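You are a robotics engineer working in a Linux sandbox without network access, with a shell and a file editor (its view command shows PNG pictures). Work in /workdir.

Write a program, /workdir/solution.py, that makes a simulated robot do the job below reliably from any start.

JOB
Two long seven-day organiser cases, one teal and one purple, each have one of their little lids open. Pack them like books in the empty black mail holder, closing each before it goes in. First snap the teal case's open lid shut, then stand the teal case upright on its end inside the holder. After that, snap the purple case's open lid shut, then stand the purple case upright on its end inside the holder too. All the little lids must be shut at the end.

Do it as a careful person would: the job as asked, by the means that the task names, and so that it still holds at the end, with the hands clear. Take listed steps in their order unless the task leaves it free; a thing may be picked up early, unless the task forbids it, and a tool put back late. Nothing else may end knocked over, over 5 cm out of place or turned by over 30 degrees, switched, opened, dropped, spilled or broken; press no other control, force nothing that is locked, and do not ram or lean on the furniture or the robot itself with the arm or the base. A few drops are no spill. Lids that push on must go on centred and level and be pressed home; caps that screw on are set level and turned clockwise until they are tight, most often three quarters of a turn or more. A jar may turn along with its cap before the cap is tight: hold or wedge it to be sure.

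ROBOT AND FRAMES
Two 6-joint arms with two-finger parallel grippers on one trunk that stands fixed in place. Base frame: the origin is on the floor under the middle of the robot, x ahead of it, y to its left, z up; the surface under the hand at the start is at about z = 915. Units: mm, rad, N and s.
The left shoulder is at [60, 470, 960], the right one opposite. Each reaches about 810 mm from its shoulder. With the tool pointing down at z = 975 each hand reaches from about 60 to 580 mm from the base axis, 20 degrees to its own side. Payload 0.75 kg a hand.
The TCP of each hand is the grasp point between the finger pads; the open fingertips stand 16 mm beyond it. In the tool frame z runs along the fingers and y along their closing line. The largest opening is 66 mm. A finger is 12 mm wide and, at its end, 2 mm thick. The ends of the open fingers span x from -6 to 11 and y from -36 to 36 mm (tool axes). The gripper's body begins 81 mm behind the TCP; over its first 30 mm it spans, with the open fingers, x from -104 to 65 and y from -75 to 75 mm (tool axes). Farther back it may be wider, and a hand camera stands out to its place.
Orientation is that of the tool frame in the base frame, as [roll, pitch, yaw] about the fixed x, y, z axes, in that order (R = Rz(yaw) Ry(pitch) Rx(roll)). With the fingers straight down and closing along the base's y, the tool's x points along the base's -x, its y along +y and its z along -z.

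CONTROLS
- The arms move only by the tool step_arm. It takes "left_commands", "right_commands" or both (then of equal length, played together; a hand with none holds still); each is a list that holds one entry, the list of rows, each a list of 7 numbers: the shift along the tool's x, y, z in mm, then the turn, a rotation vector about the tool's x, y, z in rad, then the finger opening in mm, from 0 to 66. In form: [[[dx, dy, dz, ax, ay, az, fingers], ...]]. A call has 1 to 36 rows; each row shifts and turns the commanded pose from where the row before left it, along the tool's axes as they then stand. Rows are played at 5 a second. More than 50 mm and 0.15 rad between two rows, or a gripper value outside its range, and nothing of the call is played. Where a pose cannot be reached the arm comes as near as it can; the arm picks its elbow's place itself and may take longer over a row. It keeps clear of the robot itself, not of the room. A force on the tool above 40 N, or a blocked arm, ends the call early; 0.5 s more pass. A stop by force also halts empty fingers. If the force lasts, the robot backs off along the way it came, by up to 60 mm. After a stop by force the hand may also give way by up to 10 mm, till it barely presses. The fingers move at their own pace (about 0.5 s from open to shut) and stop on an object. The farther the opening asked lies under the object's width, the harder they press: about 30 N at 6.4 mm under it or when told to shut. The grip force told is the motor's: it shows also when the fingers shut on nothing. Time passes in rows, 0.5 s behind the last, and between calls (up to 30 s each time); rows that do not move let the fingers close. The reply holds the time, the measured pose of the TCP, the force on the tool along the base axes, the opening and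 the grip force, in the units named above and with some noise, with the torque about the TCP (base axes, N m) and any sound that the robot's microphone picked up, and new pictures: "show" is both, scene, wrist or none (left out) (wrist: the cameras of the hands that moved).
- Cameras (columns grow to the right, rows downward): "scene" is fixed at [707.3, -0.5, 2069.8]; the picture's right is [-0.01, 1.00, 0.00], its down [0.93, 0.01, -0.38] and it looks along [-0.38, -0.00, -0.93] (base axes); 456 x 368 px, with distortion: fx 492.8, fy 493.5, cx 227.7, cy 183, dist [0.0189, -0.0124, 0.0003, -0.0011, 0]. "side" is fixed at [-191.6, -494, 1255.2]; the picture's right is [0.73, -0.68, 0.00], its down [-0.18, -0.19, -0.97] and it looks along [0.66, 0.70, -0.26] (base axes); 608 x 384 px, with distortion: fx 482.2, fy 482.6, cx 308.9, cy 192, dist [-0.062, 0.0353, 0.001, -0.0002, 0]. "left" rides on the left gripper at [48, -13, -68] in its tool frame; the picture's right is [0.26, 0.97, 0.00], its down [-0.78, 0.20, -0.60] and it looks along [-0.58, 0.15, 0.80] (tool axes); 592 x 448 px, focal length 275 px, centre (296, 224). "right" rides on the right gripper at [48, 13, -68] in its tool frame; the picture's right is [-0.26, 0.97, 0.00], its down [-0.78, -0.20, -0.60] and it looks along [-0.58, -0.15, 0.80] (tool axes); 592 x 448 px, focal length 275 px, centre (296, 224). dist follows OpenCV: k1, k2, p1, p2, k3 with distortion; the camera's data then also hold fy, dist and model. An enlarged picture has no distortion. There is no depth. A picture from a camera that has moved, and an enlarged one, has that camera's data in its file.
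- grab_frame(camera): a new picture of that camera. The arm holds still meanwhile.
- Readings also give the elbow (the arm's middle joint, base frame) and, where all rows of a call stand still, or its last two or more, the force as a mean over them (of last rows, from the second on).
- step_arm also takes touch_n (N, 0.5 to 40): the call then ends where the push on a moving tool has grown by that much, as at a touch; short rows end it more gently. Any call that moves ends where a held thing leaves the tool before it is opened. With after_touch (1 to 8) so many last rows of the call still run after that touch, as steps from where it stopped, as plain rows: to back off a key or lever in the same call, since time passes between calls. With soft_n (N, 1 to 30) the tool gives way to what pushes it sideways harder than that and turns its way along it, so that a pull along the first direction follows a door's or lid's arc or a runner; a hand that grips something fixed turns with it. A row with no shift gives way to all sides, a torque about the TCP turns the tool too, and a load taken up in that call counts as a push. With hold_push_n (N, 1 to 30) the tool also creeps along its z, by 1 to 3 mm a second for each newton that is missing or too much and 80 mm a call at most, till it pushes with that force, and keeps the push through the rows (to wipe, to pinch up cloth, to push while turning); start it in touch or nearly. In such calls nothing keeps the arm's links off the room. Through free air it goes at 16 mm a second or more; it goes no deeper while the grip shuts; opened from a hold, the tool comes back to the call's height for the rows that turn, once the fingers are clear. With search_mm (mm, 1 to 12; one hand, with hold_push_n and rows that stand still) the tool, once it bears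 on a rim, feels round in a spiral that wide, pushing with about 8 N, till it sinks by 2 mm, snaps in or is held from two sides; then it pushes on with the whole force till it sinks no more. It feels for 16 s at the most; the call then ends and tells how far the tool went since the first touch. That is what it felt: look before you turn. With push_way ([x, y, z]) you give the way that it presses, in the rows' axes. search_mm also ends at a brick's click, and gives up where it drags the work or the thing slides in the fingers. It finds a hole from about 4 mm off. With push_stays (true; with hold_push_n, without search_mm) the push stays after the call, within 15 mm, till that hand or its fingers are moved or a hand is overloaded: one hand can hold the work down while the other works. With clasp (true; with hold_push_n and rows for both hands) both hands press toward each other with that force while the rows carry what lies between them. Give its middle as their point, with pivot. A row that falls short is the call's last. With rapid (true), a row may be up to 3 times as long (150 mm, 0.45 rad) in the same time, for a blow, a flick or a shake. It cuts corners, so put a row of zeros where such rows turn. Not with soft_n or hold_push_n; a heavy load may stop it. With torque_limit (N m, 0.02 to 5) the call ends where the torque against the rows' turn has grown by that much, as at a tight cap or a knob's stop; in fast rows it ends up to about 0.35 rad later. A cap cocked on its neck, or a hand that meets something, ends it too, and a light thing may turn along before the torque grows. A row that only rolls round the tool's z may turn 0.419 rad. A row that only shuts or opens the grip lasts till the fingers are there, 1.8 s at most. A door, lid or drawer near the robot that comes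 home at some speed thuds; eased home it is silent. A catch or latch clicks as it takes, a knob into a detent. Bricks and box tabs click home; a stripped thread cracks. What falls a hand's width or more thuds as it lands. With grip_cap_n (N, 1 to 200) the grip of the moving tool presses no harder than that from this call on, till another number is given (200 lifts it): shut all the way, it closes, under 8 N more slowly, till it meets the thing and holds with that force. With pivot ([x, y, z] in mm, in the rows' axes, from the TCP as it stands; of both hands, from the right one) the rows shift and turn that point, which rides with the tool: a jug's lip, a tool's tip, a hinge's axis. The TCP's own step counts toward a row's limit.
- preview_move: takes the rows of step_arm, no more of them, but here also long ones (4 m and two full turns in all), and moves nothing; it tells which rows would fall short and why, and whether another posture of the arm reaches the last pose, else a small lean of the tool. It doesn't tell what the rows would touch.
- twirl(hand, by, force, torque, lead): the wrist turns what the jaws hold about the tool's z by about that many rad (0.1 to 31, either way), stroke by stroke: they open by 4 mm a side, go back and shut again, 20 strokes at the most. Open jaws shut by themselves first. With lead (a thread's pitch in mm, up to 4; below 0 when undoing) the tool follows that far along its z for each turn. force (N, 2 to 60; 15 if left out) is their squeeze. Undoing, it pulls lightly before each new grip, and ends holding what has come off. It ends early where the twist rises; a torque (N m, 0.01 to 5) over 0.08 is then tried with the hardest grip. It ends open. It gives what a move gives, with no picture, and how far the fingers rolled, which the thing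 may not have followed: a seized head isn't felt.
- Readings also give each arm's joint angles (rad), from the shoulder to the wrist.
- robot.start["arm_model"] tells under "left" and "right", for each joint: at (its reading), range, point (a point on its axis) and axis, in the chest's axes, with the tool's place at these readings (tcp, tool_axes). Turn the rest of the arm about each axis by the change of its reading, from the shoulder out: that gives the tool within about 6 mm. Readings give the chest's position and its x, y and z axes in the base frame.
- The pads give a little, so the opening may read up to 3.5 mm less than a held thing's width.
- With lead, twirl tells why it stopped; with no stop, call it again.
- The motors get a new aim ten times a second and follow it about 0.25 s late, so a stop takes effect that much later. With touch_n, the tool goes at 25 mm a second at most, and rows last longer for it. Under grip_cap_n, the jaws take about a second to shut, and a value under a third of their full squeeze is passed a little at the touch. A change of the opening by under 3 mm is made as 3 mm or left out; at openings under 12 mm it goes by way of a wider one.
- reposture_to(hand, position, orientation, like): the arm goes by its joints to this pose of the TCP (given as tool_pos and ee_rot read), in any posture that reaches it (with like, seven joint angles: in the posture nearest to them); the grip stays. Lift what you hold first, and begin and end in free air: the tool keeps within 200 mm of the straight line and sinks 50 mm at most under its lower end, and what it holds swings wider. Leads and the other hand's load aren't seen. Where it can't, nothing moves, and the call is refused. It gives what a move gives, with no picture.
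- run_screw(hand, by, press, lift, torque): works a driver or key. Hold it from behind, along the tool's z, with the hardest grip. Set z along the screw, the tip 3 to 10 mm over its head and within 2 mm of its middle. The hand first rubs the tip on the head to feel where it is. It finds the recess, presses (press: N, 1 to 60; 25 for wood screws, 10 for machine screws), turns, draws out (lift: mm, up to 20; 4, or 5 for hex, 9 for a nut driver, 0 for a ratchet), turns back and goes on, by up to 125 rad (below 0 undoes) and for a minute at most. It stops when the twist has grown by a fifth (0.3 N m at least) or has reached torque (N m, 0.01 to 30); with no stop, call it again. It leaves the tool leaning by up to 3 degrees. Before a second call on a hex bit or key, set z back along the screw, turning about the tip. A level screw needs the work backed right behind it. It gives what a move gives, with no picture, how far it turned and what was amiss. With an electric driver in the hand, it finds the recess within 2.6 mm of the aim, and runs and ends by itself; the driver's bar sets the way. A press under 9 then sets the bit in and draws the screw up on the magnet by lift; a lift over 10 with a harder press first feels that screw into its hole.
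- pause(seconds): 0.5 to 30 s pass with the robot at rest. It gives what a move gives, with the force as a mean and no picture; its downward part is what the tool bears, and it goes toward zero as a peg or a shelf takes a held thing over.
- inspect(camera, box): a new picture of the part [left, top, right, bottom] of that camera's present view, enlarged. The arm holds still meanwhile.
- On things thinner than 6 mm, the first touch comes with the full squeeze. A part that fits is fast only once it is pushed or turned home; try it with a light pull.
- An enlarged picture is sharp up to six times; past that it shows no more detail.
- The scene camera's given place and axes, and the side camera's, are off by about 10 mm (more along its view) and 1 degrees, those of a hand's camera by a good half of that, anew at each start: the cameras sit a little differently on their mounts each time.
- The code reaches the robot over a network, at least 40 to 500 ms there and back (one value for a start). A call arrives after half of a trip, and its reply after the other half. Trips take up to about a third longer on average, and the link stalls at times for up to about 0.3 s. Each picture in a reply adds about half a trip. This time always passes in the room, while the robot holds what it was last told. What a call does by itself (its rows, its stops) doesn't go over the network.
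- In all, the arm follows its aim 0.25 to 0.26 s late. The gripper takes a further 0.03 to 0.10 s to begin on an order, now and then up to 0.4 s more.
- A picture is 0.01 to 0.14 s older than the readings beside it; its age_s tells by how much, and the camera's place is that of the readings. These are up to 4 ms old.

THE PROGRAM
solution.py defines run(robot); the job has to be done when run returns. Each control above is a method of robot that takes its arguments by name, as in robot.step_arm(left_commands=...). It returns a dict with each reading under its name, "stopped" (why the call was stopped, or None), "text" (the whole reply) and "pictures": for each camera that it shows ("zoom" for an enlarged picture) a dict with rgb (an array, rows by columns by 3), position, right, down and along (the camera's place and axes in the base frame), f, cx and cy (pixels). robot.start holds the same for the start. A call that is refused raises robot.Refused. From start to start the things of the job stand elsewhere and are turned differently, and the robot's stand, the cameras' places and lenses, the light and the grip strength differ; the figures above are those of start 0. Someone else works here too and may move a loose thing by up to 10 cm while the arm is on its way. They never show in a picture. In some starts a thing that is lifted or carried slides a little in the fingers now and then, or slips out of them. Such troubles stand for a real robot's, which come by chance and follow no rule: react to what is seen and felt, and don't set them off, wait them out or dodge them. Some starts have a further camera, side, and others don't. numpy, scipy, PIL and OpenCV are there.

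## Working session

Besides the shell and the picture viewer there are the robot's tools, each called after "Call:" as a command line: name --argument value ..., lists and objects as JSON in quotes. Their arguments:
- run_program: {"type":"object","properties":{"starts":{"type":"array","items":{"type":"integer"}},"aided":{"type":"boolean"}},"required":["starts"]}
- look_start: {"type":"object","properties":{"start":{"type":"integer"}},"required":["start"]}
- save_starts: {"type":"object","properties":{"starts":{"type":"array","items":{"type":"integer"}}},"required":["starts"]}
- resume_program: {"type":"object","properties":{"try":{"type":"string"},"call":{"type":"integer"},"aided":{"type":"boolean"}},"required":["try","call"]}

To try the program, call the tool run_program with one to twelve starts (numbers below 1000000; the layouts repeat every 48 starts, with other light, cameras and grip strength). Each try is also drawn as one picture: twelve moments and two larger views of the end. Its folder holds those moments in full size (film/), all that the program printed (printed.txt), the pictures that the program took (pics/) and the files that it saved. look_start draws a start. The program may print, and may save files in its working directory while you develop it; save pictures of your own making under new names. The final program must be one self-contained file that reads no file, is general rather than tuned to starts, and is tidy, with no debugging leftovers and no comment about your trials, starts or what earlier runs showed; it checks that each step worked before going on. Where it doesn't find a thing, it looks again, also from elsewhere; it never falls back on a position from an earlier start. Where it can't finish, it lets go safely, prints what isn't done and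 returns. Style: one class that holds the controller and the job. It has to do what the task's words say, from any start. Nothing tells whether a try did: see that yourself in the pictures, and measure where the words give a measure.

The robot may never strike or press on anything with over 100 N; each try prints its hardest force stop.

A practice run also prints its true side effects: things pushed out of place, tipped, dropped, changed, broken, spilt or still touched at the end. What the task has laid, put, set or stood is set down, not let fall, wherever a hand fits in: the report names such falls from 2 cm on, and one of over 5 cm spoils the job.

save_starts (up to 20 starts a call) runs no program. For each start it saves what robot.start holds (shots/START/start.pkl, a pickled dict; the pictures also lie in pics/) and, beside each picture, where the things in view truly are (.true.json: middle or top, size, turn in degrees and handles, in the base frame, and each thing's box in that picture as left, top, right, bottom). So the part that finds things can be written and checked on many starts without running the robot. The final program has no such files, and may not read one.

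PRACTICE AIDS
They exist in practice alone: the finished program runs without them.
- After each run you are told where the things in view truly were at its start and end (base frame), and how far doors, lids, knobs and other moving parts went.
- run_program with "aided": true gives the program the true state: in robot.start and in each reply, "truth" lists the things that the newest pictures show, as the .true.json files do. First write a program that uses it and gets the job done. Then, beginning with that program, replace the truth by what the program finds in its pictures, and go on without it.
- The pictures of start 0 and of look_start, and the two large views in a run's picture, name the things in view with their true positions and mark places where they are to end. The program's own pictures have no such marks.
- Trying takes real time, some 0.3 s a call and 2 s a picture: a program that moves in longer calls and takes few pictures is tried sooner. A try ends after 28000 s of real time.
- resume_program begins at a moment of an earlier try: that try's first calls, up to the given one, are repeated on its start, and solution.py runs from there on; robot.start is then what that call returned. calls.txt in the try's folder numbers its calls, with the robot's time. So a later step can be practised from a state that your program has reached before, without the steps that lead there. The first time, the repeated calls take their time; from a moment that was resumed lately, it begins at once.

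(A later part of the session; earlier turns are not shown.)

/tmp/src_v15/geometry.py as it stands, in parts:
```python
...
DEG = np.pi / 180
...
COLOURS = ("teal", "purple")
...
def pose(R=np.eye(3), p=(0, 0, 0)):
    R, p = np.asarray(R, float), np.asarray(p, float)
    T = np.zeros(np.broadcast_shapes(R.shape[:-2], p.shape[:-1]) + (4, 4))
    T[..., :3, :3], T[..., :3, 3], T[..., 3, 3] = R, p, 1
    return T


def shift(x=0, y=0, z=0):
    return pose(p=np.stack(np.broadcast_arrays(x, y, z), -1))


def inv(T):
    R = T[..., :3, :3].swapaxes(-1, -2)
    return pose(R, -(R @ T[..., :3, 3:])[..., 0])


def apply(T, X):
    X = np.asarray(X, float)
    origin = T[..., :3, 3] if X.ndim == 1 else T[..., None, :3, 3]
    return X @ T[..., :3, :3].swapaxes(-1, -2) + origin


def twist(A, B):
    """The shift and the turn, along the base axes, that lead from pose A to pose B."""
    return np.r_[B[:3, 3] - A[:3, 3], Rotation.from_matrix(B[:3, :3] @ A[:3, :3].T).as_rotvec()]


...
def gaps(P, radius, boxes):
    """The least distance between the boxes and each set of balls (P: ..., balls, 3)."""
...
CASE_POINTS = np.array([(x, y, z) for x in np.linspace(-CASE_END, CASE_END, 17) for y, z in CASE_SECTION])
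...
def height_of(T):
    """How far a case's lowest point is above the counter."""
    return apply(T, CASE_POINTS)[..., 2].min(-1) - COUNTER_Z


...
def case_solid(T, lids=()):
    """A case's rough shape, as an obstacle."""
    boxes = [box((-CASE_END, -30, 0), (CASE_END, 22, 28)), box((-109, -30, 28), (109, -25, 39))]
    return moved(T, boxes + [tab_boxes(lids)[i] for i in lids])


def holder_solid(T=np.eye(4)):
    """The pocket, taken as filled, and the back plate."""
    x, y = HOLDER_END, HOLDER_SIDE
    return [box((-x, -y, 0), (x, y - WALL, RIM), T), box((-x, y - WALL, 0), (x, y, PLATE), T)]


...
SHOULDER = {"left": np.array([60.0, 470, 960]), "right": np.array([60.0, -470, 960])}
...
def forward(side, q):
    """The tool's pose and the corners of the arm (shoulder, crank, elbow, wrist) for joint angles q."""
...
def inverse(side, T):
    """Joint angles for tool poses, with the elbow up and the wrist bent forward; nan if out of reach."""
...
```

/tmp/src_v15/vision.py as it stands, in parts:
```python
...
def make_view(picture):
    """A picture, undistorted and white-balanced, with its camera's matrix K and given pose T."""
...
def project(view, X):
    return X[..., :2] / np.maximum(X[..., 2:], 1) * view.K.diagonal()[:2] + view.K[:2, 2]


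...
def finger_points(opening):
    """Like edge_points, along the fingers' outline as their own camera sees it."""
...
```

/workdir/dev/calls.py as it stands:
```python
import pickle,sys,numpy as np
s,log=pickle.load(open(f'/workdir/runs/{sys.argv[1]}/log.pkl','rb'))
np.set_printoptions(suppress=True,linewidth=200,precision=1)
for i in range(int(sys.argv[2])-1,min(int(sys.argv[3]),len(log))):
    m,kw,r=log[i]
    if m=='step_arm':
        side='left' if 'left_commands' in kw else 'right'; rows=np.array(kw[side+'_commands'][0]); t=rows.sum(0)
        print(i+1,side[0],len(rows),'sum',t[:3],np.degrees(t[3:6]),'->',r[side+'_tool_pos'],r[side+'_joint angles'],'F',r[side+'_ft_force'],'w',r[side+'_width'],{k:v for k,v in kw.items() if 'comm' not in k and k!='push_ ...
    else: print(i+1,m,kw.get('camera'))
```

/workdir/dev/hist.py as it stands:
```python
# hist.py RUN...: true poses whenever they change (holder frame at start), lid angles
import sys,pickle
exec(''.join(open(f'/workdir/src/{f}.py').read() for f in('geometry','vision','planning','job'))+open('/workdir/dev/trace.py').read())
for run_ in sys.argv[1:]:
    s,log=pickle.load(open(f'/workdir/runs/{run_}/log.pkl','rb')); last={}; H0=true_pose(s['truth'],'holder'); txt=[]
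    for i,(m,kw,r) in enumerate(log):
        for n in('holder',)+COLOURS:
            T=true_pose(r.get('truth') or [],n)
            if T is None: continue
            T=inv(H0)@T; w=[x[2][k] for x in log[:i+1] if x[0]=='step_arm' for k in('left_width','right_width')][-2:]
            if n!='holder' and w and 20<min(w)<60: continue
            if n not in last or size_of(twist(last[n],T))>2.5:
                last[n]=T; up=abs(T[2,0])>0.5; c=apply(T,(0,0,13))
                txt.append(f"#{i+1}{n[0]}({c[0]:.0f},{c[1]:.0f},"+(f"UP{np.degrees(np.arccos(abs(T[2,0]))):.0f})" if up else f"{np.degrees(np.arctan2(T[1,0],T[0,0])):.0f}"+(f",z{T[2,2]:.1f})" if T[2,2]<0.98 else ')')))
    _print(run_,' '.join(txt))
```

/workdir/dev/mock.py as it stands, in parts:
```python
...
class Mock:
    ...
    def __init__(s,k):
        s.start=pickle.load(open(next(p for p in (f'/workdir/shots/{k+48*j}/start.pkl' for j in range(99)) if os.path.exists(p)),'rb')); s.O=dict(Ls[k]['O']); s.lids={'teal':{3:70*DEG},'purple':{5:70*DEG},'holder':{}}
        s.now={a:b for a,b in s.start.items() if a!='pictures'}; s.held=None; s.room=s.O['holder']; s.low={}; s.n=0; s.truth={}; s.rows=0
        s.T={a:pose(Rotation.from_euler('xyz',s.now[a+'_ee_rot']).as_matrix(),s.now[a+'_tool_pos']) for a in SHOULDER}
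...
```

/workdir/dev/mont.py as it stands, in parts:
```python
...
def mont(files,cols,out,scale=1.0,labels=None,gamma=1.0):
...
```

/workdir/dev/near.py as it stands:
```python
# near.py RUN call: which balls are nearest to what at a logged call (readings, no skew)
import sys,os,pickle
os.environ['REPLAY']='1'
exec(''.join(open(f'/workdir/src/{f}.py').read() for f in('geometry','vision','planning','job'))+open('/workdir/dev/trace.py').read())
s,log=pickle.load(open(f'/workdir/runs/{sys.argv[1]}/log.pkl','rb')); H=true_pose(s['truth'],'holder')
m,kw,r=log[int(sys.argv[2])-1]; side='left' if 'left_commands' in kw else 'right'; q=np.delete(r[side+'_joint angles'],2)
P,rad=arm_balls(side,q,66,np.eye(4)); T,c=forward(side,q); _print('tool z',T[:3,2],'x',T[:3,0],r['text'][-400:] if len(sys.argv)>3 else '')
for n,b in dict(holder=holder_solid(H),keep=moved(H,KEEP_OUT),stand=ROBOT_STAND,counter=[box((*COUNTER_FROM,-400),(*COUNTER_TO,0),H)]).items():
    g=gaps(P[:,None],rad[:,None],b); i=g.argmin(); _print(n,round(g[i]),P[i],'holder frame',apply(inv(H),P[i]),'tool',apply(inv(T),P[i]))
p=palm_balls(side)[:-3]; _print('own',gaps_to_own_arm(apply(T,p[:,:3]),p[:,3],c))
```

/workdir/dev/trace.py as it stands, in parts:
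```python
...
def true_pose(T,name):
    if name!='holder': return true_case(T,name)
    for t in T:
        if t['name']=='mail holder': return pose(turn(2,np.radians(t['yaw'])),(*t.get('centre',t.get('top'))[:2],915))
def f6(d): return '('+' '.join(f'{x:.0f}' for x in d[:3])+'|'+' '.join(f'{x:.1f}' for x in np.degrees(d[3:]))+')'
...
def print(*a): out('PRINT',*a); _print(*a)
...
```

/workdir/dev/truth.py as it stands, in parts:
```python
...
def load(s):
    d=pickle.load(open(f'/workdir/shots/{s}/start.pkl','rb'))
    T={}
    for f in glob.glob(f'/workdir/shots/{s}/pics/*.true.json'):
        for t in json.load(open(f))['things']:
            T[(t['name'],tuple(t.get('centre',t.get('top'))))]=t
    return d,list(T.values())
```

```bash
cd /workdir; sed -n '/^take purple/,$p' runs/015_start267/trace.txt | head -16 | cut -c1-260; python dev/calls.py 015_start267 196 203 | cut -c1-220; for c in 199 200 201; do python dev/near.py 015_start267 $c | cut -c1-300; done
```

```text
take purple #183 t=381
  plan_standing 2s right risk 0.8 pick 0.2 face 0 from (86,-188,-155) grasp [65. -4. 24.] z[ 0.  0. -1.] x[1. 0. 0.] slot [54.  19.5] facing 90 tilt 0
      q3=1.03@0 m0.58 cW=13@3
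   look #188 h:132/205,123/167,0/0 t:63/113,17/21,0/0 p:140/172,192/216,240/259 skew(-7 -1 -2|0.8 -1.5 0.2) eh(8 -2 -0|0.3 -0.0 -0.1) et(7 -0 0|-0.3 -1.1 1.8) ep(9 -2 -0|-0.6 -0.3 -0.1)
   look #190 h:0/0 t:0/0 p:232/259 skew(-7 -1 -2|0.9 -1.5 0.3) eh(8 -2 -0|0.3 -0.0 -0.1) et(7 -0 0|-0.3 -1.1 1.8) ep(9 -2 -0|-0.5 -0.3 -0.1)
   move #194 miss (-1 -0 -5|-0.4 0.7 -0.1)
   look #197 h:125/204,130/167,0/0 t:62/113,18/20,0/0 p:75/88,152/182,228/283 skew(-7 -2 -3|0.8 -1.6 0.3) slip(-1 1 -2|-4.6 0.9 0.4) w47.4 eh(8 -2 -0|0.3 -0.0 -0.0) et(7 -1 0|-0.3 -1.1 1.8) ep(9 -3 -1|-1.3 -0.9 -0.1)
stand  #197 t=406
     ! 202 ['heard'] None
   SLID #205
   look #205 h:1/75,4/162,0/9 t:0/14,0/19,0/49 p:76/112,173/175,116/137 skew(2 9 -0|-1.8 0.3 0.1) slip(-12 1 3|-4.8 28.7 4.0) w47.5 eh(32 -76 -0|0.2 -0.2 49.9) et(493 -674 1006|-11.0 111.0 105.6) ep(10 2 2|0.2 -0.4 0.3)
PRINT setback: the holder is not seen where it should be
back_off  #205 t=419
stand  #206 t=428
   look #214 h:0/101,6/163,0/55 t:0/0,0/14,0/18 p:79/112,103/103,135/174 skew(2 8 -3|-2.1 0.4 0.7) slip(-12 1 4|-4.6 28.8 4.2) w47.5 eh(32 -76 -0|0.2 -0.2 49.9) et(493 -674 1006|-11.0 111.0 105.6) ep(8 -1 1|-0.1 0.3 -0.4)
PRINT setback: the holder is not seen where it should be
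196 inspect scene
197 inspect side
198 r 8 sum [-39.1 106.1 -28. ] [-31.3  -0.3  36.9] -> [422.9, -98.1, 1046.9] [0.621, 0.361, 0.0, 1.216, 0.49, 1.312, 0.763] F [-15.7, -11.6, -6.1] w 46.4   
199 r 7 sum [ 37.1 118.1 -32.8] [-27.4  15.5  37. ] -> [452.4, -35.9, 1154.5] [0.571, 0.414, 0.0, 1.045, 0.998, 1.154, 1.281] F [-15.9, -9.6, -7.9] w 49.0   
200 r 5 sum [98.1 32.6  3.8] [-7.3 19.4 21.4] -> [435.6, -2.0, 1248.9] [0.607, 0.436, 0.0, 0.918, 1.316, 1.079, 1.611] F [-18.4, -15.1, -12.1] w 47.9   
201 r 4 sum [-8.9 -3.2 21.2] [ 1.1  5.6 15.8] -> [431.2, 20.0, 1241.2] [0.641, 0.476, 0.0, 0.948, 1.47, 1.037, 1.744] F [-4.2, -4.0, 0.1] w 47.5   
202 r 3 sum [ 3.8  0.6 -3.4] [ 0.2 -0.1 -0.5] -> [431.8, 19.1, 1243.0] [0.637, 0.483, 0.0, 0.929, 1.466, 1.047, 1.759] F [-20.4, -13.3, -11.2] w 47.5   thud, thud, thud
203 grab_frame right
tool z [-0.   0.9 -0.4] x [-0.6  0.3  0.7] 
holder 63 [ 474.2   -8.  1172.2] holder frame [ 99.2 -28.  257.2] tool [ 8.2 34.7 16. ]
keep 86 [ 526.7 -165.6 1139.9] holder frame [ 151.7 -185.6  224.9] tool [-100.   11. -112.]
stand 108 [  76.9 -459.1 1005.8] holder frame [-298.1 -479.1   90.8] tool [ -13.5 -502.1 -300.7]
counter 174 [  76.9 -459.1 1005.8] holder frame [-298.1 -479.1   90.8] tool [ -13.5 -502.1 -300.7]
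own 29.72418026187981
tool z [-0.1  1.  -0.1] x [-0.3  0.1  1. ] 
holder 82 [ 401.9   10.6 1234.9] holder frame [ 26.9  -9.4 319.9] tool [ -2.1 -34.7  16. ]
keep 78 [ 369.2 -255.3 1249.6] holder frame [  -5.8 -275.3  334.6] tool [  -3.5  -88.1 -246.9]
stand 107 [  77.3 -458.  1005.3] holder frame [-297.7 -478.    90.3] tool [-175.3 -452.9 -399.5]
counter 173 [  77.3 -458.  1005.3] holder frame [-297.7 -478.    90.3] tool [-175.3 -452.9 -399.5]
own 29.72418026187991
tool z [-0.1  1.  -0. ] x [-0.  0.  1.] 
holder 73 [ 468.2   27.9 1235.9] holder frame [ 93.2   7.9 320.9] tool [-5.  37.7  4. ]
keep 104 [ 331.9 -267.2 1221.1] holder frame [ -43.1 -287.2  306.1] tool [ -22.3 -127.2 -276. ]
stand 106 [  78.4 -456.3 1004.4] holder frame [-296.6 -476.3   89.4] tool [-239.6 -399.  -436.8]
counter 172 [  78.4 -456.3 1004.4] holder frame [-296.6 -476.3   89.4] tool [-239.6 -399.  -436.8]
own 29.724180261879894
```

```bash
cd /workdir; cat > dev/carry.py <<'E'
# carry.py RUN a b colour: clearance of the held case to the holder along the commanded rows
import sys,os,pickle
os.environ['REPLAY']='1'
exec(''.join(open(f'/workdir/src/{f}.py').read() for f in('geometry','vision','planning','job'))+open('/workdir/dev/trace.py').read())
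s,log=pickle.load(open(f'/workdir/runs/{sys.argv[1]}/log.pkl','rb')); a,b,c=int(sys.argv[2]),int(sys.argv[3]),sys.argv[4]
H=true_pose(s['truth'],'holder'); prev=None
for i,(n,kw,r) in enumerate(log[:b],1):
    if n!='step_arm': continue
    side='left' if 'left_commands' in kw else 'right'
    P=lambda d: pose(Rotation.from_euler('xyz',d[side+'_ee_rot']).as_matrix(),d[side+'_tool_pos'])
    K=true_pose(r.get('truth') or [],c)
    if i>=a:
        T=P(prev[0]); L=inv(T)@prev[1]; t=[]
        for row in kw[side+'_commands'][0]:
            T=T@pose(Rotation.from_rotvec(row[3:6]).as_matrix(),row[:3]); X=apply(T@L,CASE_POINTS); t.append(round(float(gaps(X,0,holder_solid(H)))))
        X2=apply(inv(H)@K,CASE_POINTS); X=apply(inv(H),X)
        print(i,t,'cmd foot',X[X[:,2].argmin()],'true foot',X2[X2[:,2].argmin()],'miss',f6(twist(T,P(r))))
    prev=(r,K if K is not None else prev and prev[1])
E
python dev/carry.py 015_start267 198 201 purple
```

```text
198 [98, 98, 95, 91, 83, 71, 53, 39] cmd foot [ 223.3 -154.6   52.1] true foot [ 219.5 -153.6   72. ] miss (-3 -3 18|0.2 -1.7 0.5)
199 [50, 53, 54, 55, 54, 56, 57] cmd foot [ 173.7 -102.8   89. ] true foot [147.6 -24.9  59.8] miss (-0 -1 -0|0.5 0.1 -0.3)
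200 [10, 1, 1, -1, -1] cmd foot [ 60.9  68.3 160.9] true foot [ 68.8  51.5 152.1] miss (4 -1 -1|-0.7 -0.4 -0.2)
201 [-1, -1, -1, -1] cmd foot [ 65.7  75.2 141.2] true foot [ 66.   74.4 142.4] miss (-2 2 4|0.6 -0.5 -0.1)
```

```bash
cd /workdir; cat > dev/slides.py <<'E'
# slides.py RUNPREFIX..: jumps of the held case in the hand, from the truth
import sys,os,pickle,glob
os.environ['REPLAY']='1'
exec(''.join(open(f'/workdir/src/{f}.py').read() for f in('geometry','vision','planning','job'))+open('/workdir/dev/trace.py').read())
for run in sorted(sum((glob.glob('/workdir/runs/%s*'%a) for a in sys.argv[1:]),[])):
    try: s,log=pickle.load(open(run+'/log.pkl','rb'))
    except Exception: continue
    prev=None; holds=0; t=[]
    for i,(n,kw,r) in enumerate(log,1):
        if n!='step_arm': continue
        side='left' if 'left_commands' in kw else 'right'; w=r[side+'_width']
        if kw[side+'_commands'][0][-1][6]>0 or (w<15 and prev is None): prev=None; continue
        T=pose(Rotation.from_euler('xyz',r[side+'_ee_rot']).as_matrix(),r[side+'_tool_pos'])
        Ks=[K for K in (true_pose(r.get('truth') or [],c) for c in COLOURS) if K is not None and gaps(T[None,:3,3],0,case_solid(K))<15]
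        if w<15: t.append(f'#{i} OUT after h={prev[3]:.0f} {r.get("heard")}'); prev=None; continue
        if not Ks: continue
        L=inv(T)@Ks[0]
        if prev is None: holds+=1
        else:
            d=twist(np.eye(4),L@inv(prev[0]))
            if len(kw)==1 and (np.linalg.norm(d[3:])>5*DEG or np.linalg.norm(d[:3])>12): t.append(f'#{i} {f6(d)} w{prev[1]}>{w} g{r[side+"_grip_force"]:.0f} x{inv(L)[0,3]:.0f} h{height_of(Ks[0]):.0f}')
        prev=(L,w,i,height_of(Ks[0]))
    print(run[14:],holds,'; '.join(t))
E
python dev/slides.py 012 014 015 2>&1 | cut -c1-330
```

```text
012_start100 2 
012_start101 5 
012_start103 1 
012_start108 3 #164 (-3 -6 -4|-5.8 -0.3 0.9) w48.3>45.8 g32 x-100 h125
012_start112 4 
012_start113 5 #108 (-7 19 2|-5.9 1.0 0.6) w51.3>51.3 g27 x115 h48; #294 (1 14 2|-4.7 2.4 1.0) w51.3>51.3 g27 x-116 h44
012_start115 3 
012_start136 6 
012_start75 1 
012_start99 5 #135 (2 -0 2|-5.7 -6.2 6.0) w53.3>50.4 g32 x-83 h23
014_start171 1 #91 (-1 0 0|-1.4 1.9 6.1) w29.7>27.6 g29 x77 h6
014_start49 4 
014_start51 2 
014_start55 3 #62 (-4 1 8|-7.3 1.2 -4.1) w49.6>49.7 g29 x-4 h28; #108 (1 2 -2|8.1 0.3 0.9) w49.0>46.2 g24 x-100 h137
014_start56 5 #123 OUT after h=-0 None; #158 (0 -1 -3|6.6 -1.1 0.5) w49.3>47.3 g17 x71 h297
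014_start60 4 #169 (-2 4 -5|-5.6 -0.7 0.5) w49.0>47.4 g21 x-100 h176
014_start64 4 
014_start81 3 
014_start88 4 
015_start242 4 
015_start250 4 
015_start255 2 
015_start263 4 
015_start264 4 #112 (0 1 -1|-5.6 0.7 -0.9) w48.7>46.8 g26 x30 h8
015_start267 2 #194 (-0 -0 -2|-5.2 0.9 -0.1) w49.2>47.4 g32 x66 h39; #199 (-8 -3 7|6.4 35.3 0.0) w46.4>49.0 g32 x75 h60; #200 (-1 -1 1|-3.6 -5.4 2.0) w49.0>47.9 g29 x75 h152; #217 (-4 0 -1|-3.5 -11.9 1.2) w47.5>46.0 g30 x77 h1; #220 (0 -0 -0|0.8 -7.7 -1.1) w45.8>45.8 g29 x77 h1
015_start268 5 #115 (-1 1 -1|-4.0 10.9 -1.2) w49.3>47.9 g22 x101 h0
015_start275 2 
015_start277 2 #96 (-1 1 -1|-6.1 -11.6 1.8) w48.7>46.5 g24 x-110 h0; #200 (-4 2 6|0.4 14.6 1.0) w48.4>49.6 g24 x66 h32; #201 (2 2 1|-4.4 -6.6 2.0) w49.6>48.7 g24 x65 h124; #203 (0 -0 -1|-1.9 -7.4 1.1) w48.7>48.4 g22 x63 h136
015_start285 4 
```

```bash
cd /workdir; sed -n '/^take purple/,$p' runs/015_start277/trace.txt | head -20 | cut -c1-200; python dev/hist.py 015_start277 | cut -c1-400; python dev/carry.py 015_start277 198 204 purple; python dev/calls.py 015_start277 198 204 | cut -c1-220
```

```text
take purple #183 t=349
  plan_standing 3s right risk 0.6 pick 0.2 face 0 from (19,-234,176) grasp [65. -4. 24.] z[ 0.  0. -1.] x[1. 0. 0.] slot [-39.   19.5] facing 90 tilt 0
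      q3=0.94@0 m0.49 fS=18@6 cW=17@1
   look #189 h:108/128,108/109,0/0 t:12/13,24/52,0/0 p:121/148,184/328,244/258 skew(-3 1 -9|-0.4 1.4 3.9) eh(9 -4 0|0.3 0.0 -0.7) et(10 -5 -0|-0.9 0.2 -1.2) ep(6 -4 -1|-0.6 0.0 -0.3)
   look #191 h:0/0 t:0/0 p:242/272 skew(-2 0 -10|-0.4 1.4 4.0) eh(9 -4 0|0.3 0.0 -0.7) et(10 -5 -0|-0.9 0.2 -1.2) ep(6 -4 -1|-0.6 0.0 -0.3)
   move #196 miss (-1 -1 -8|-0.7 0.6 -0.0)
   look #199 h:106/128,110/114,0/0 t:12/13,36/68,0/0 p:110/136,89/184,196/242 skew(-2 -1 -10|-0.5 1.4 4.6) slip(-1 -2 -1|-1.3 -0.0 -1.1) w48.4 eh(9 -4 0|0.3 0.0 -0.8) et(10 -5 -0|-0.9 0.3 -1.2) ep(6 -
stand  #199 t=380
   SLID #207
   look #207 h:63/110,90/113,15/28 t:13/13,67/78,0/19 p:55/57,12/68,283/341 skew(5 18 -15|0.5 0.6 4.8) slip(-6 -3 9|-9.1 0.8 1.3) w48.4 eh(9 -5 0|0.3 0.0 -0.2) et(9 -4 -0|-0.9 0.3 -0.5) ep(9 -2 -1|-0.
   look #212 h:74/110,90/105,21/31 t:13/13,41/45,2/30 p:26/32,23/81,238/289 skew(6 18 -17|0.2 1.0 4.6) slip(-6 -3 8|-9.4 0.8 1.3) w48.4 eh(8 -4 0|0.3 0.0 -0.6) et(9 -4 -0|-0.9 0.3 -0.9) ep(9 -2 -1|-0.
   look #217 h:88/122,91/97,18/34 t:12/13,0/0,0/11 p:14/19,7/65,195/251 skew(6 18 -18|-0.5 0.8 4.7) slip(-6 -3 9|-9.2 0.6 1.2) w48.4 eh(8 -4 0|0.3 0.0 -0.9) et(9 -5 -0|-0.9 0.3 -1.2) ep(9 -3 1|-0.8 0.
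   look #222 h:86/125,122/123,42/65 t:13/13,10/37,8/10 p:14/21,21/72,180/229 skew(7 19 -19|-0.5 1.0 3.9) slip(-6 -3 9|-9.0 0.6 1.0) w48.4 eh(8 -4 0|0.4 0.0 -1.1) et(9 -5 -0|-0.9 0.3 -1.3) ep(10 -4 1|-
let_go  #222 t=415
   press 2 #223 (1 0 -14|0.3 0.1 -0.1) [3.3, 4.7, 6.9]
   press 2 #224 (-0 -1 -0|0.4 0.0 0.5) [1.8, 3.2, 8.6]
   move #226 miss (-0 1 -6|-0.3 0.5 -0.2)
   look #229 h:103/156,116/116,116/141 t:12/13,38/70,25/37 p:0/11,91/134,128/153 skew(6 17 -20|-1.7 1.5 3.9) eh(8 -4 0|0.4 0.0 -1.1) et(9 -5 -0|-0.8 0.3 -1.4) ep(9 -5 1|0.0 0.1 -0.2)
survey  #229 t=430
  found teal #234 True (453 139 1038|72.4 66.0 -73.9) {} PACKED 28/32,116/161  eh(8 -4 0|0.4 0.0 -1.1) ep(9 -5 1|0.0 0.1 -0.2) et(10 -5 -0|-1.0 0.3 -1.4)
015_start277 #1h(0,0,0) #1t(27,-84,1) #1p(21,-245,179) #43t(-28,-133,3) #44t(-35,-138,3) #45t(-39,-140,3) #68t(-38,-143,3) #104h(3,6,5) #105h(3,8,7) #141t(69,14,UP0) #164p(22,-241,178) #165p(23,-238,177) #172p(23,-230,176) #176p(19,-235,175) #201h(2,11,6) #225t(68,14,UP0) #225p(-33,14,UP1)
200 [160, 140, 140, 121, 102, 82, 63, 46, 38, 43, 46, 49] cmd foot [  89.7 -154.9   41.1] true foot [  81.5 -114.5   31.8] miss (-5 -4 18|0.7 -1.3 0.9)
201 [42, 28, 14, 4, 14, 35] cmd foot [-10.4 -30.5 148.2] true foot [ -4.  -18.5 124. ] miss (11 7 -24|-1.7 1.2 -0.5)
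202 [28, 11, 18, 6] cmd foot [-55.3   2.8 135.2] true foot [-56.5   0.3 161.8] miss (-6 -9 25|1.9 -1.5 0.0)
203 [-1, -1, 0] cmd foot [-10.1  16.9 135.1] true foot [-14.5  -7.5 135.7] miss (-0 1 0|-0.1 -0.0 -0.1)
204 [0, 1, 1] cmd foot [-15.1 -11.4 141.7] true foot [-15.8  -7.5 134.9] miss (2 5 -7|-0.1 0.8 -0.1)
198 inspect scene
199 inspect side
200 r 12 sum [ 44.8 186.3 -44.7] [-46.2  20.6  40.5] -> [353.3, 33.5, 1099.2] [0.864, 0.361, 0.0, 1.18, 0.665, 0.998, 1.372] F [-14.1, -16.5, -7.6] w 49.6   
201 r 6 sum [134.3  66.2 -31.9] [-15.6  22.5  19.7] -> [325.1, 82.0, 1218.9] [0.909, 0.347, 0.0, 1.07, 1.072, 0.831, 1.583] F [0.1, -0.9, -8.7] w 48.7   
202 r 4 sum [22.3  0.9 21.3] [-2.5  8.3 12.8] -> [309.1, 97.9, 1259.6] [0.949, 0.349, 0.0, 1.049, 1.272, 0.737, 1.655] F [-12.4, -17.3, -9.4] w 48.7   
203 r 3 sum [-29.4  27.6  26. ] [-5.1  2.  11.9] -> [340.3, 125.1, 1234.5] [0.956, 0.457, 0.0, 0.991, 1.365, 0.623, 1.759] F [-13.3, -20.0, -7.4] w 48.4   
204 r 3 sum [ 6.  -1.7 -5.2] [ 0.2  0.4 -0.4] -> [340.2, 125.4, 1233.6] [0.956, 0.459, 0.0, 0.997, 1.379, 0.621, 1.749] F [10.4, 14.3, 5.9] w 48.4   
```

```bash
cd /workdir; cat > dev/band.py <<'E'
# band.py RUN [a b]: command less reading per joint (mrad) after each call, against the way each joint last went
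import sys,pickle,glob
exec(open('/workdir/src/geometry.py').read())
np.set_printoptions(suppress=True,linewidth=200,precision=0)
def series(run):
    s,log=pickle.load(open(run+'/log.pkl','rb')); P=lambda d,a: pose(Rotation.from_euler('xyz',d[a+'_ee_rot']).as_matrix(),d[a+'_tool_pos'])
    C={a:P(s,a) for a in SHOULDER}; last={a:s for a in SHOULDER}; res=[]
    for i,(n,kw,r) in enumerate(log,1):
        if n!='step_arm': continue
        a='left' if 'left_commands' in kw else 'right'; Q=[inverse(a,C[a])] if C[a] is not None else None
        if len(kw)>1 or r['stopped'] or 'out of reach' in r['text']: C[a]=None
        if C[a] is not None:
            for row in kw[a+'_commands'][0]: C[a]=C[a]@pose(Rotation.from_rotvec(row[3:6]).as_matrix(),row[:3]); Q.append(inverse(a,C[a]))
            q0,q=inverse(a,P(last[a],a)),inverse(a,P(r,a)); res.append((i,a,np.array(Q),q0,q))
        last[a]=r
    return res
if __name__=='__main__':
    for i,a,Q,q0,q in series('/workdir/runs/'+sys.argv[1]):
        sh,_,_,w=forward(a,q)[1]
        if int(sys.argv[2])<=i<=int(sys.argv[3]): print(i,a[0],len(Q)-1,'r%.0f'%np.linalg.norm((w-sh)[:2]),'e',1000*(Q[-1]-q),'moved',1000*(q-q0),'last',1000*(Q[-1]-Q[-3 if len(Q)>2 else 0]))
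E
python dev/band.py 015_start277 1 42
```

```text
5 l 7 r422 e [ -0. -29.   6.   3.   3.   3.] moved [ 57. -37.   7.  -1.  44.  55.] last [ 19. -16.   1.   0.  16.  19.]
6 r 8 r407 e [  0. -19. -13.   2.   7.   4.] moved [ 65. -30.  -9.   0.  49.  63.] last [ 22. -11.  -8.   0.  19.  22.]
11 l 2 r400 e [  1. -23.   9.  -1.   6.  -6.] moved [ 34. -74.  54. -22.  13. -13.] last [ 35. -68.  57. -26.  16. -23.]
12 l 7 r339 e [ -8. -22.   9.  10.  -1. -16.] moved [ 336. -207.  209.   -9.   -1. -246.] last [ 94. -59.  58.  -0.  -2. -71.]
13 l 6 r280 e [-13. -12.  -2.  16.   3. -17.] moved [ 268. -194.  191.    2.  -17. -231.] last [ 93. -61.  59.  -1.  -2. -72.]
14 l 7 r221 e [-20. -12.  -2.  21.   1. -25.] moved [ 329. -198.  219.   11.  -18. -239.] last [ 95. -60.  66.   2.  -7. -69.]
15 l 6 r171 e [-30. -11.  -6.  22.   3. -33.] moved [ 282. -180.  203.   13.  -26. -213.] last [ 95. -60.  66.   1.  -7. -70.]
16 r 10 r342 e [ -3. -16.   1.   6.   3.  -5.] moved [ 447. -232.  274.   -9.  -55. -576.] last [  98.  -51.   63.   -1.  -12. -129.]
17 r 8 r278 e [-10. -14.   2.  12.  -1. -18.] moved [ 394. -217.  250.   -1.  -43. -513.] last [  99.  -52.   63.   -1.  -12. -129.]
20 r 12 r408 e [ -8.  13. -17.   9.  -0. -10.] moved [-448.  430. -407.  -46. -195. -253.] last [-80.  79. -75.  -9. -35. -44.]
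21 r 10 r510 e [ -1.   2.   4.  -4. -14.   3.] moved [-407.  406. -426.  -43. -149. -229.] last [-80.  81. -81. -10. -32. -44.]
22 r 4 r508 e [ -0. -39.  18.   2. -10.   1.] moved [  1. -17.  42. -20. -32.  15.] last [  1. -26.  44. -13. -27.   8.]
23 r 2 r504 e [ -4. -34.   9.   1.  -1.  -5.] moved [  0. -15.  12.  10.   1.  -5.] last [ -3. -10.   2.  10.  10. -11.]
24 r 2 r504 e [ -3. -32.   6.   0.  -3.  -4.] moved [-0. -1.  2.  1.  2. -1.] last [ 0.  0.  0. -0. -0.  0.]
26 r 2 r504 e [ -3. -31.   6.   0.  -3.  -3.] moved [-0. -1.  1.  0.  0. -0.] last [ 0.  0.  0. -0. -0.  0.]
30 r 2 r503 e [ -2. -27.   0.   1.   1.  -4.] moved [-0. -4.  6. -1. -5.  1.] last [-0. -0.  0.  0. -0. -0.]
31 r 5 r508 e [ 0.  4. -1. -1. -2. -4.] moved [ 27.  26. -44. -30.   7. -16.] last [ 14.  14. -18. -14.   2.  -8.]
32 r 3 r509 e [ 0.  6.  3.  1.  3. -1.] moved [  0.   0.  14.   3. -14.  -3.] last [ 0.  2.  8.  2. -3. -0.]
33 r 8 r510 e [ -0. -30.   4.  -3.  -2.   3.] moved [   0.  -13.  194.   -8. -165.   28.] last [ -0.  -0.  33.  -2. -31.   5.]
34 r 2 r509 e [ -2. -30.   6.  -4.  -2.   5.] moved [-1. -5. -2.  1. -5. -1.] last [-2. -5.  0. -0. -5.  1.]
36 r 4 r508 e [  3.   9. -10. -10.   2.   2.] moved [-0. -2. -5. -1. 11.  3.] last [  2.   8. -11.  -6.  10.   0.]
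37 r 2 r511 e [ 2.  6. -5. -2. -7. -5.] moved [  3.  12. -11. -13.   5.  -0.] last [ 3.  9. -6. -5. -5. -7.]
38 r 7 r512 e [ -1.  -1.  25.   5. -19.  -1.] moved [  1.  11.  65.  -1. -79.  11.] last [ -0.   2.  26.   1. -29.   3.]
39 r 6 r510 e [ -1. -33.   7.   1.  -2.  -0.] moved [ -2.  -7.  39.   8. -29.  -5.] last [ -1.  -8.  20.   4. -12.  -1.]
40 r 4 r510 e [  1. -34.  -8.  -4.   4.   3.] moved [ -0.  -1. -12.  -3.  17.   5.] last [ 0. -1. -9. -2.  9.  2.]
41 r 2 r510 e [  1. -34.  -5.  -4.   1.  -1.] moved [ 0. -0. -9. -1.  4.  1.] last [ 1. -0. -6. -2.  1. -3.]
```

```bash
cd /workdir; cat > dev/band2.py <<'E'
import sys,pickle,glob
exec(open('/workdir/src/geometry.py').read())
np.set_printoptions(suppress=True,linewidth=200,precision=0)
s,log=pickle.load(open('/workdir/runs/'+sys.argv[1]+'/log.pkl','rb')); P=lambda d,a: pose(Rotation.from_euler('xyz',d[a+'_ee_rot']).as_matrix(),d[a+'_tool_pos']); last=s
for i,(n,kw,r) in enumerate(log,1):
    if n!='step_arm': continue
    a='left' if 'left_commands' in kw else 'right'
    if int(sys.argv[2])<=i<=int(sys.argv[3]):
        C=P(last,a); q0=inverse(a,C); Q=[]
        for row in kw[a+'_commands'][0]: C=C@pose(Rotation.from_rotvec(row[3:6]).as_matrix(),row[:3]); Q.append(inverse(a,C)-q0)
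        Q=1000*np.array(Q); d=1000*(inverse(a,P(r,a))-q0)
        print(i,'sh',Q[:,1],'->%.0f'%d[1],'| el %.0f->%.0f'%(Q[-1,2],d[2]),'| wr %.0f->%.0f'%(Q[-1,4],d[4]))
    last=r
E
python dev/band2.py 015_start277 195 204;python dev/band2.py 015_start267 194 202
```

```text
195 sh [-0. -0.] ->-0 | el 0->0 | wr -0->2
196 sh [-14. -28. -35. -41. -47. -52. -57. -62. -66. -66.] ->-29 | el -123->-101 | wr 156->145
200 sh [21. 25. 32. 34. 37. 40. 43. 45. 48. 51. 54. 57.] ->28 | el -218->-228 | wr -429->-409
201 sh [-25. -29. -37. -42. -47. -51.] ->-13 | el -118->-113 | wr -163->-167
202 sh [-3. 25. 32. 40.] ->1 | el -17->-19 | wr -97->-96
203 sh [ 42.  74. 106.] ->108 | el -51->-56 | wr -112->-115
204 sh [-16. -19. -19.] ->1 | el 15->5 | wr 8->0
194 sh [-14. -28. -34. -41. -47. -52. -57. -61. -65. -65.] ->-27 | el -124->-112 | wr 157->154
198 sh [28. 38. 47. 55. 63. 71. 80. 88.] ->54 | el -204->-210 | wr -144->-129
199 sh [14. 22. 30. 38. 46. 54. 62.] ->53 | el -191->-169 | wr -147->-159
200 sh [10. 10. 11. 11. 12.] ->23 | el -108->-132 | wr -82->-74
201 sh [ 0.  8. 15. 41.] ->40 | el 35->30 | wr -34->-42
202 sh [-0.  0.  0.] ->8 | el -15->-20 | wr 13->13
```

```bash
cd /workdir; sed -n '/^take teal/,/^shut_lid purple/p' runs/015_start277/trace.txt | grep -v 'found\|press' | head -20 | sed 's/ eh(.*//' | cut -c1-210; python dev/carry.py 015_start277 96 106 teal | cut -c1-170; python dev/near.py 015_start277 104 | head -2
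```

```text
take teal #83 t=169
  slots 6s [ 0.2  1.3 10.5  0.8  0. ]
  plan_standing 2s right risk 1.0 pick 0.1 face 0 from (-38,-143,3) grasp [-104.9   -4.    24.9] z[-0.3  0.  -1. ] x[ 1.   0.  -0.3] slot [62.  19.5] facing 90 tilt 15
      q3=0.76@0 m0.31 cW=13@6
   lens #89 [ 2.7 -0.2 -1.9] [94, 3, 14, 48, 46, 72]
   look #89 h:108/141,130/146,0/0 t:116/207,202/215,107/121 p:191/215,192/340,0/0 skew(7 4 -5|0.8 -1.6 2.5)
   lens #91 [ 0.5 -4.5  5.5] [82, 5, 31, 41, 32, 87, 88]
   look #91 h:0/0 t:110/122 p:0/0 skew(9 7 -11|0.7 -1.5 3.5)
   move #96 miss (0 -1 -5|-0.8 0.2 0.1)
   look #99 h:115/141,118/130,0/0 t:129/147,141/177,80/97 p:200/228,194/340,0/0 skew(9 7 -12|0.6 -1.3 3.6) slip(1 -3 0|-6.6 -10.6 2.2) w46.5
stand  #99 t=217
   look #108 h:77/109,115/122,0/0 t:74/95,50/59,66/102 p:103/140,187/343,0/0 skew(5 -12 -16|0.7 -1.6 3.4) slip(1 -3 -3|-8.3 -20.4 0.7) w45.0
PRINT setback: the holder has been moved
back_off  #108 t=230
stand  #109 t=234
   look #115 h:86/111,100/112,0/0 t:63/71,109/116,73/98 p:130/152,186/343,0/0 skew(5 -12 -14|-0.3 -1.0 3.7) slip(2 -3 -3|-8.9 -20.6 0.7) w45.0
   look #122 h:81/103,102/110,0/0 t:57/61,115/122,72/99 p:138/168,193/344,0/0 skew(5 -12 -13|-0.2 -0.5 3.4) slip(2 -3 -3|-9.0 -21.1 0.7) w45.0
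   look #131 h:84/113,94/103,0/0 t:26/27,67/75,64/85 p:117/143,188/339,0/0 skew(3 -12 -14|-0.2 -0.4 3.7) slip(2 -3 -3|-9.2 -21.3 0.6) w45.0
   look #138 h:107/128,102/107,0/0 t:11/13,11/11,69/99 p:104/118,189/340,0/0 skew(1 -13 -14|-0.2 -0.6 4.0) slip(3 -3 -4|-9.1 -21.5 0.1) w45.0
let_go  #138 t=268
96 [74, 74, 73, 74, 74, 74, 74, 75, 75, 75, 75] cmd foot [-154.4 -170.    66.2] true foot [  72.8 -123.     0.1] miss (-1 -1 -22|-2.4 1.2 0.3)
100 [66] cmd foot [  68.  -107.9   14. ] true foot [  63.9 -110.8    0.2] miss (-0 -2 -2|-1.0 -0.1 0.1)
101 [74, 78] cmd foot [  94.2 -137.5   30.1] true foot [  85.5 -126.3   12.9] miss (-3 3 -0|0.7 0.3 0.2)
102 [63, 49, 34, 28, 25, 24, 24, 24, 24, 24, 28] cmd foot [ 96.9 -85.6  87.1] true foot [ 98.2 -82.9  80.8] miss (4 -4 -4|-0.6 0.5 -0.2)
103 [17, 18, 2, 2, 14, 10, 26] cmd foot [ 85.3 -37.2 135.9] true foot [ 84.9 -38.8 153. ] miss (-5 -6 14|1.3 -0.9 0.0)
104 [37, 28, 13, 0, -1] cmd foot [ 47.6  11.8 136.5] true foot [ 52.1   7.9 150.7] miss (2 -5 13|0.6 -0.8 -0.3)
105 [-1, -1, -1, -1] cmd foot [ 46.1   5.6 159.2] true foot [ 48.4  10.9 141.2] miss (7 8 -17|-0.6 1.2 -0.1)
tool z [0.1 1.  0.1] x [ 0.3  0.1 -0.9] 
holder 98 [ 342.5   99.  1256.5] holder frame [-32.8 -15.4 341.5] tool [ 17.6  43.5 -20. ]
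```

```bash
cd /workdir; sed -n '1,/^take teal/p' runs/015_start277/trace.txt | grep -v 'found' | sed 's/ eh(.*//' | cut -c1-150 | sed -n 4,32p; grep -h "lens #" runs/015_start*/trace.txt | awk 'NF>9' | cut -c1-90 | tail -24
```

```text
drag teal #19 t=34
  stroke 0s right risk 0.0 z[ 0.3  0.2 -0.9] x[-0.  -1.  -0.3] at [-70.9   7.8  54.5] [-60.4 -52.5  -0. ]
   lens #29 [ 2.7 -0.3 -1.6] [94, 3, 15]
   look #29 h:84/114,108/134,73/110 t:170/199,218/283,213/240 p:210/246,193/340,0/0 skew(7 -7 -2|-1.0 0.1 2.4)
   look #35 h:15/20 t:223/259 p:0/0 skew(7 -7 -2|-1.0 -0.2 2.7)
   press 7 #42 (2 3 -7|1.4 -1.0 0.5) [8.0, 18.7, 7.7]
   press 7 #43 (-56 -55 -1|0.7 -0.6 -0.4) [8.7, 15.5, 13.2]
   press 7 #44 (-6 -4 0|-1.9 1.3 -0.2) [-0.5, -10.1, 7.7]
   lens #51 [ 2.7 -0.3 -1.6] [94, 3, 15, 48]
   look #51 h:111/140,130/141,159/170 t:141/220,232/252,190/211 p:192/220,191/340,0/0 skew(5 -7 -1|-1.0 0.2 3.0)
shut_lid teal #51 t=116
  stroke 0s right risk 0.7 z[ 0.3  0.  -1. ] x[1.  0.  0.3] at [ -1.9 -15.   53.1] 
   lens #59 [-2.   1.7  8.8] [64, 17, 27, 62, 57]
   look #59 h:90/112,124/159,65/73 t:73/114,232/253,247/264 p:195/221,192/340,25/31 skew(11 7 -11|1.4 -0.9 2.3)
   look #64 h:23/23 t:99/143 p:28/28 skew(11 7 -10|1.5 -1.4 2.8)
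     ! 70 ['heard'] None
   move #73 miss (1 0 4|0.5 -0.3 0.1)
   look #74 h:18/18 t:70/86 p:32/50 skew(10 5 -10|0.9 -1.3 2.7)
     ! 77 [] stopped in row 3 (right hand): the force on the tool passed its limit at 40 N (the readings are from after the stop); the commanded pose 
PRINT setback: the right arm has met something
back_off  #77 t=159
survey  #79 t=163
take teal #83 t=169
   lens #47 [ 1.  -5.2 -4.8] [88, 71, 58, 69, 91]
   lens #71 [ 1.  -5.5 -4.8] [88, 73, 58, 69, 91, 91]
   lens #78 [ 1.  -5.5 -4.8] [88, 72, 58, 69, 91, 91, 92]
   lens #63 [  7.5  -3.4 -11.2] [61, 86, 90, 96]
   lens #93 [  7.5  -3.3 -11.3] [61, 86, 90, 96, 81]
   lens #102 [  7.5  -3.3 -11.3] [61, 86, 90, 96, 81, 92]
   lens #105 [  7.5  -3.3 -11.3] [61, 86, 90, 96, 81, 92, 94]
   lens #256 [-4.1  2.4  3.8] [79, 80, 66, 61, 78]
   lens #259 [-4.   2.3  3.8] [79, 80, 66, 61, 78, 81]
   lens #287 [-4.   2.3  3.8] [79, 80, 66, 61, 78, 81, 77]
   lens #40 [ 1.   0.9 -2.8] [94, 71, 78, 66]
   lens #46 [ 1.   0.9 -2.8] [94, 71, 78, 66, 93]
   lens #48 [ 1.   0.9 -2.7] [94, 70, 78, 66, 93, 87]
   lens #88 [ 1.   0.9 -2.7] [94, 70, 78, 66, 93, 87, 22]
   lens #51 [ 2.7 -0.3 -1.6] [94, 3, 15, 48]
   lens #59 [-2.   1.7  8.8] [64, 17, 27, 62, 57]
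   lens #89 [ 2.7 -0.2 -1.9] [94, 3, 14, 48, 46, 72]
   lens #91 [ 0.5 -4.5  5.5] [82, 5, 31, 41, 32, 87, 88]
   lens #55 [-1.   0.5  2.4] [76, 89, 88, 86, 88]
   lens #58 [-1.   0.4  2.4] [76, 88, 88, 86, 88, 79]
   lens #88 [-1.   0.4  2.4] [76, 88, 88, 86, 88, 79, 79]
   lens #213 [-1.3 -4.4 -7.3] [55, 96, 94, 95, 94]
   lens #215 [-1.3 -4.3 -7.3] [54, 97, 94, 95, 93, 95]
   lens #260 [-1.3 -4.3 -7.3] [54, 97, 94, 95, 93, 95, 51]
```

```bash
cd /workdir; export OMP_NUM_THREADS=1 OPENBLAS_NUM_THREADS=1; cat > dev/fing.py <<'E'
# fing.py RUN side dx dy dz n: the finger outline at a lens shift over the first n open-finger pictures
import sys,os,pickle
os.environ['REPLAY']='1'
exec(''.join(open(f'/workdir/src/{f}.py').read() for f in('geometry','vision','planning','job'))+open('/workdir/dev/trace.py').read())
sys.path.insert(0,'/workdir/dev'); from mont import mont
s,log=pickle.load(open(f'/workdir/runs/{sys.argv[1]}/log.pkl','rb')); a=sys.argv[2]; d=np.array(sys.argv[3:6],float)
P=lambda r: pose(Rotation.from_euler('xyz',r[a+'_ee_rot']).as_matrix(),r[a+'_tool_pos'])
v=make_view(s['pictures'][a]); lens=shift(*d)@inv(P(s))@v.T; V=[(0,v,s[a+'_width'])]; w=66
for i,(n,kw,r) in enumerate(log,1):
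    if n=='step_arm': w=r[a+'_width']; shut=a+'_commands' in kw and kw[a+'_commands'][0][-1][6]==0
    elif n=='grab_frame' and kw['camera']==a and not shut: V.append((i,make_view(r['pictures'][a]),w))
ims=[]
for i,v,w in V[:int(sys.argv[6])]:
    im=(255*(np.clip(v.im,0,255)/255)**0.6).astype(np.uint8)[...,::-1].copy()
    for u in project(v,apply(inv(lens),finger_points(w)[0])): cv2.circle(im,tuple(np.round(u).astype(int).tolist()),1,(0,0,255),-1)
    cv2.putText(im,f'{i} w{w}',(10,200),0,0.7,(0,255,255),2); ims.append(im[170:])
mont(ims,2,'/tmp/fing.png',1.0)
E
python dev/fing.py 015_start277 right 2.7 -0.3 -1.6 6
```

```text
(no output)
```

View /tmp/fing.png

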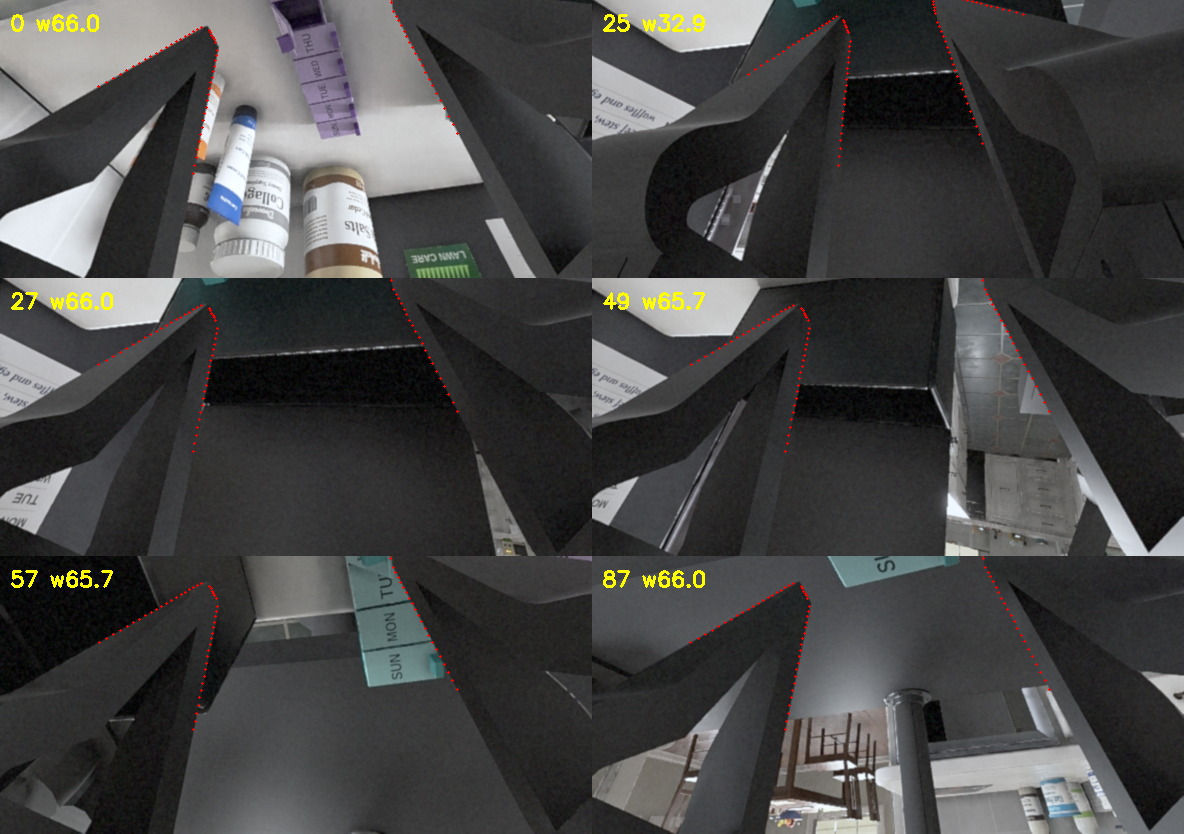

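```bash
cd /workdir; cat dev/lensdata.py dev/lens3.py
```

```text
# collects empty-hand pictures of all logged runs -> /tmp/lensdata.pkl
import glob,pickle,numpy as np
D={}
for f in sorted(glob.glob('/workdir/runs/01[24]_*/log.pkl')):
    s,log=pickle.load(open(f,'rb'))
    for side in('left','right'):
        now=s; L=[(0,s[side+'_width'],s['pictures'][side])]
        for i,(m,kw,r) in enumerate(log):
            if m=='step_arm': now=r
            elif m=='grab_frame' and kw['camera']==side and (now[side+'_grip_force']<5 or now[side+'_width']<10): L.append((i+1,now[side+'_width'],r['pictures'][side]))
        if len(L)>4: D[f.split('/')[3][2:]+side[0]]=(s[side+'_ee_rot'],s[side+'_tool_pos'],L[:12])
pickle.dump(D,open('/tmp/lensdata.pkl','wb')); print(len(D))
exec(open('/workdir/dev/lens2.py').read().split("if __name__")[0])
for k in list(D)[int(sys.argv[1])::2]:
    b,L0,S=setup(k); wide=[s for s in S if s.opening>20]; sp=(1.5,1.5,2,.4,.4,.4); t0=time.time()
    ref=identify(b,wide,lens_poses(L0,wide),sp); t=k+f6(twist(L0,ref.belief.pose['left lens'])).split('|')[0]+' %d%% %.0fs'%(100*ref.share,time.time()-t0)
    for use in (wide[1:3],wide[:3],wide[:2]+wide[3:5],wide[:6]):
        t+=' %4.1f'%np.linalg.norm(twist(ref.belief.pose['left lens'],identify(b,use,lens_poses(L0,use),sp).belief.pose['left lens'])[:3])
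    _print(t,flush=True)
```

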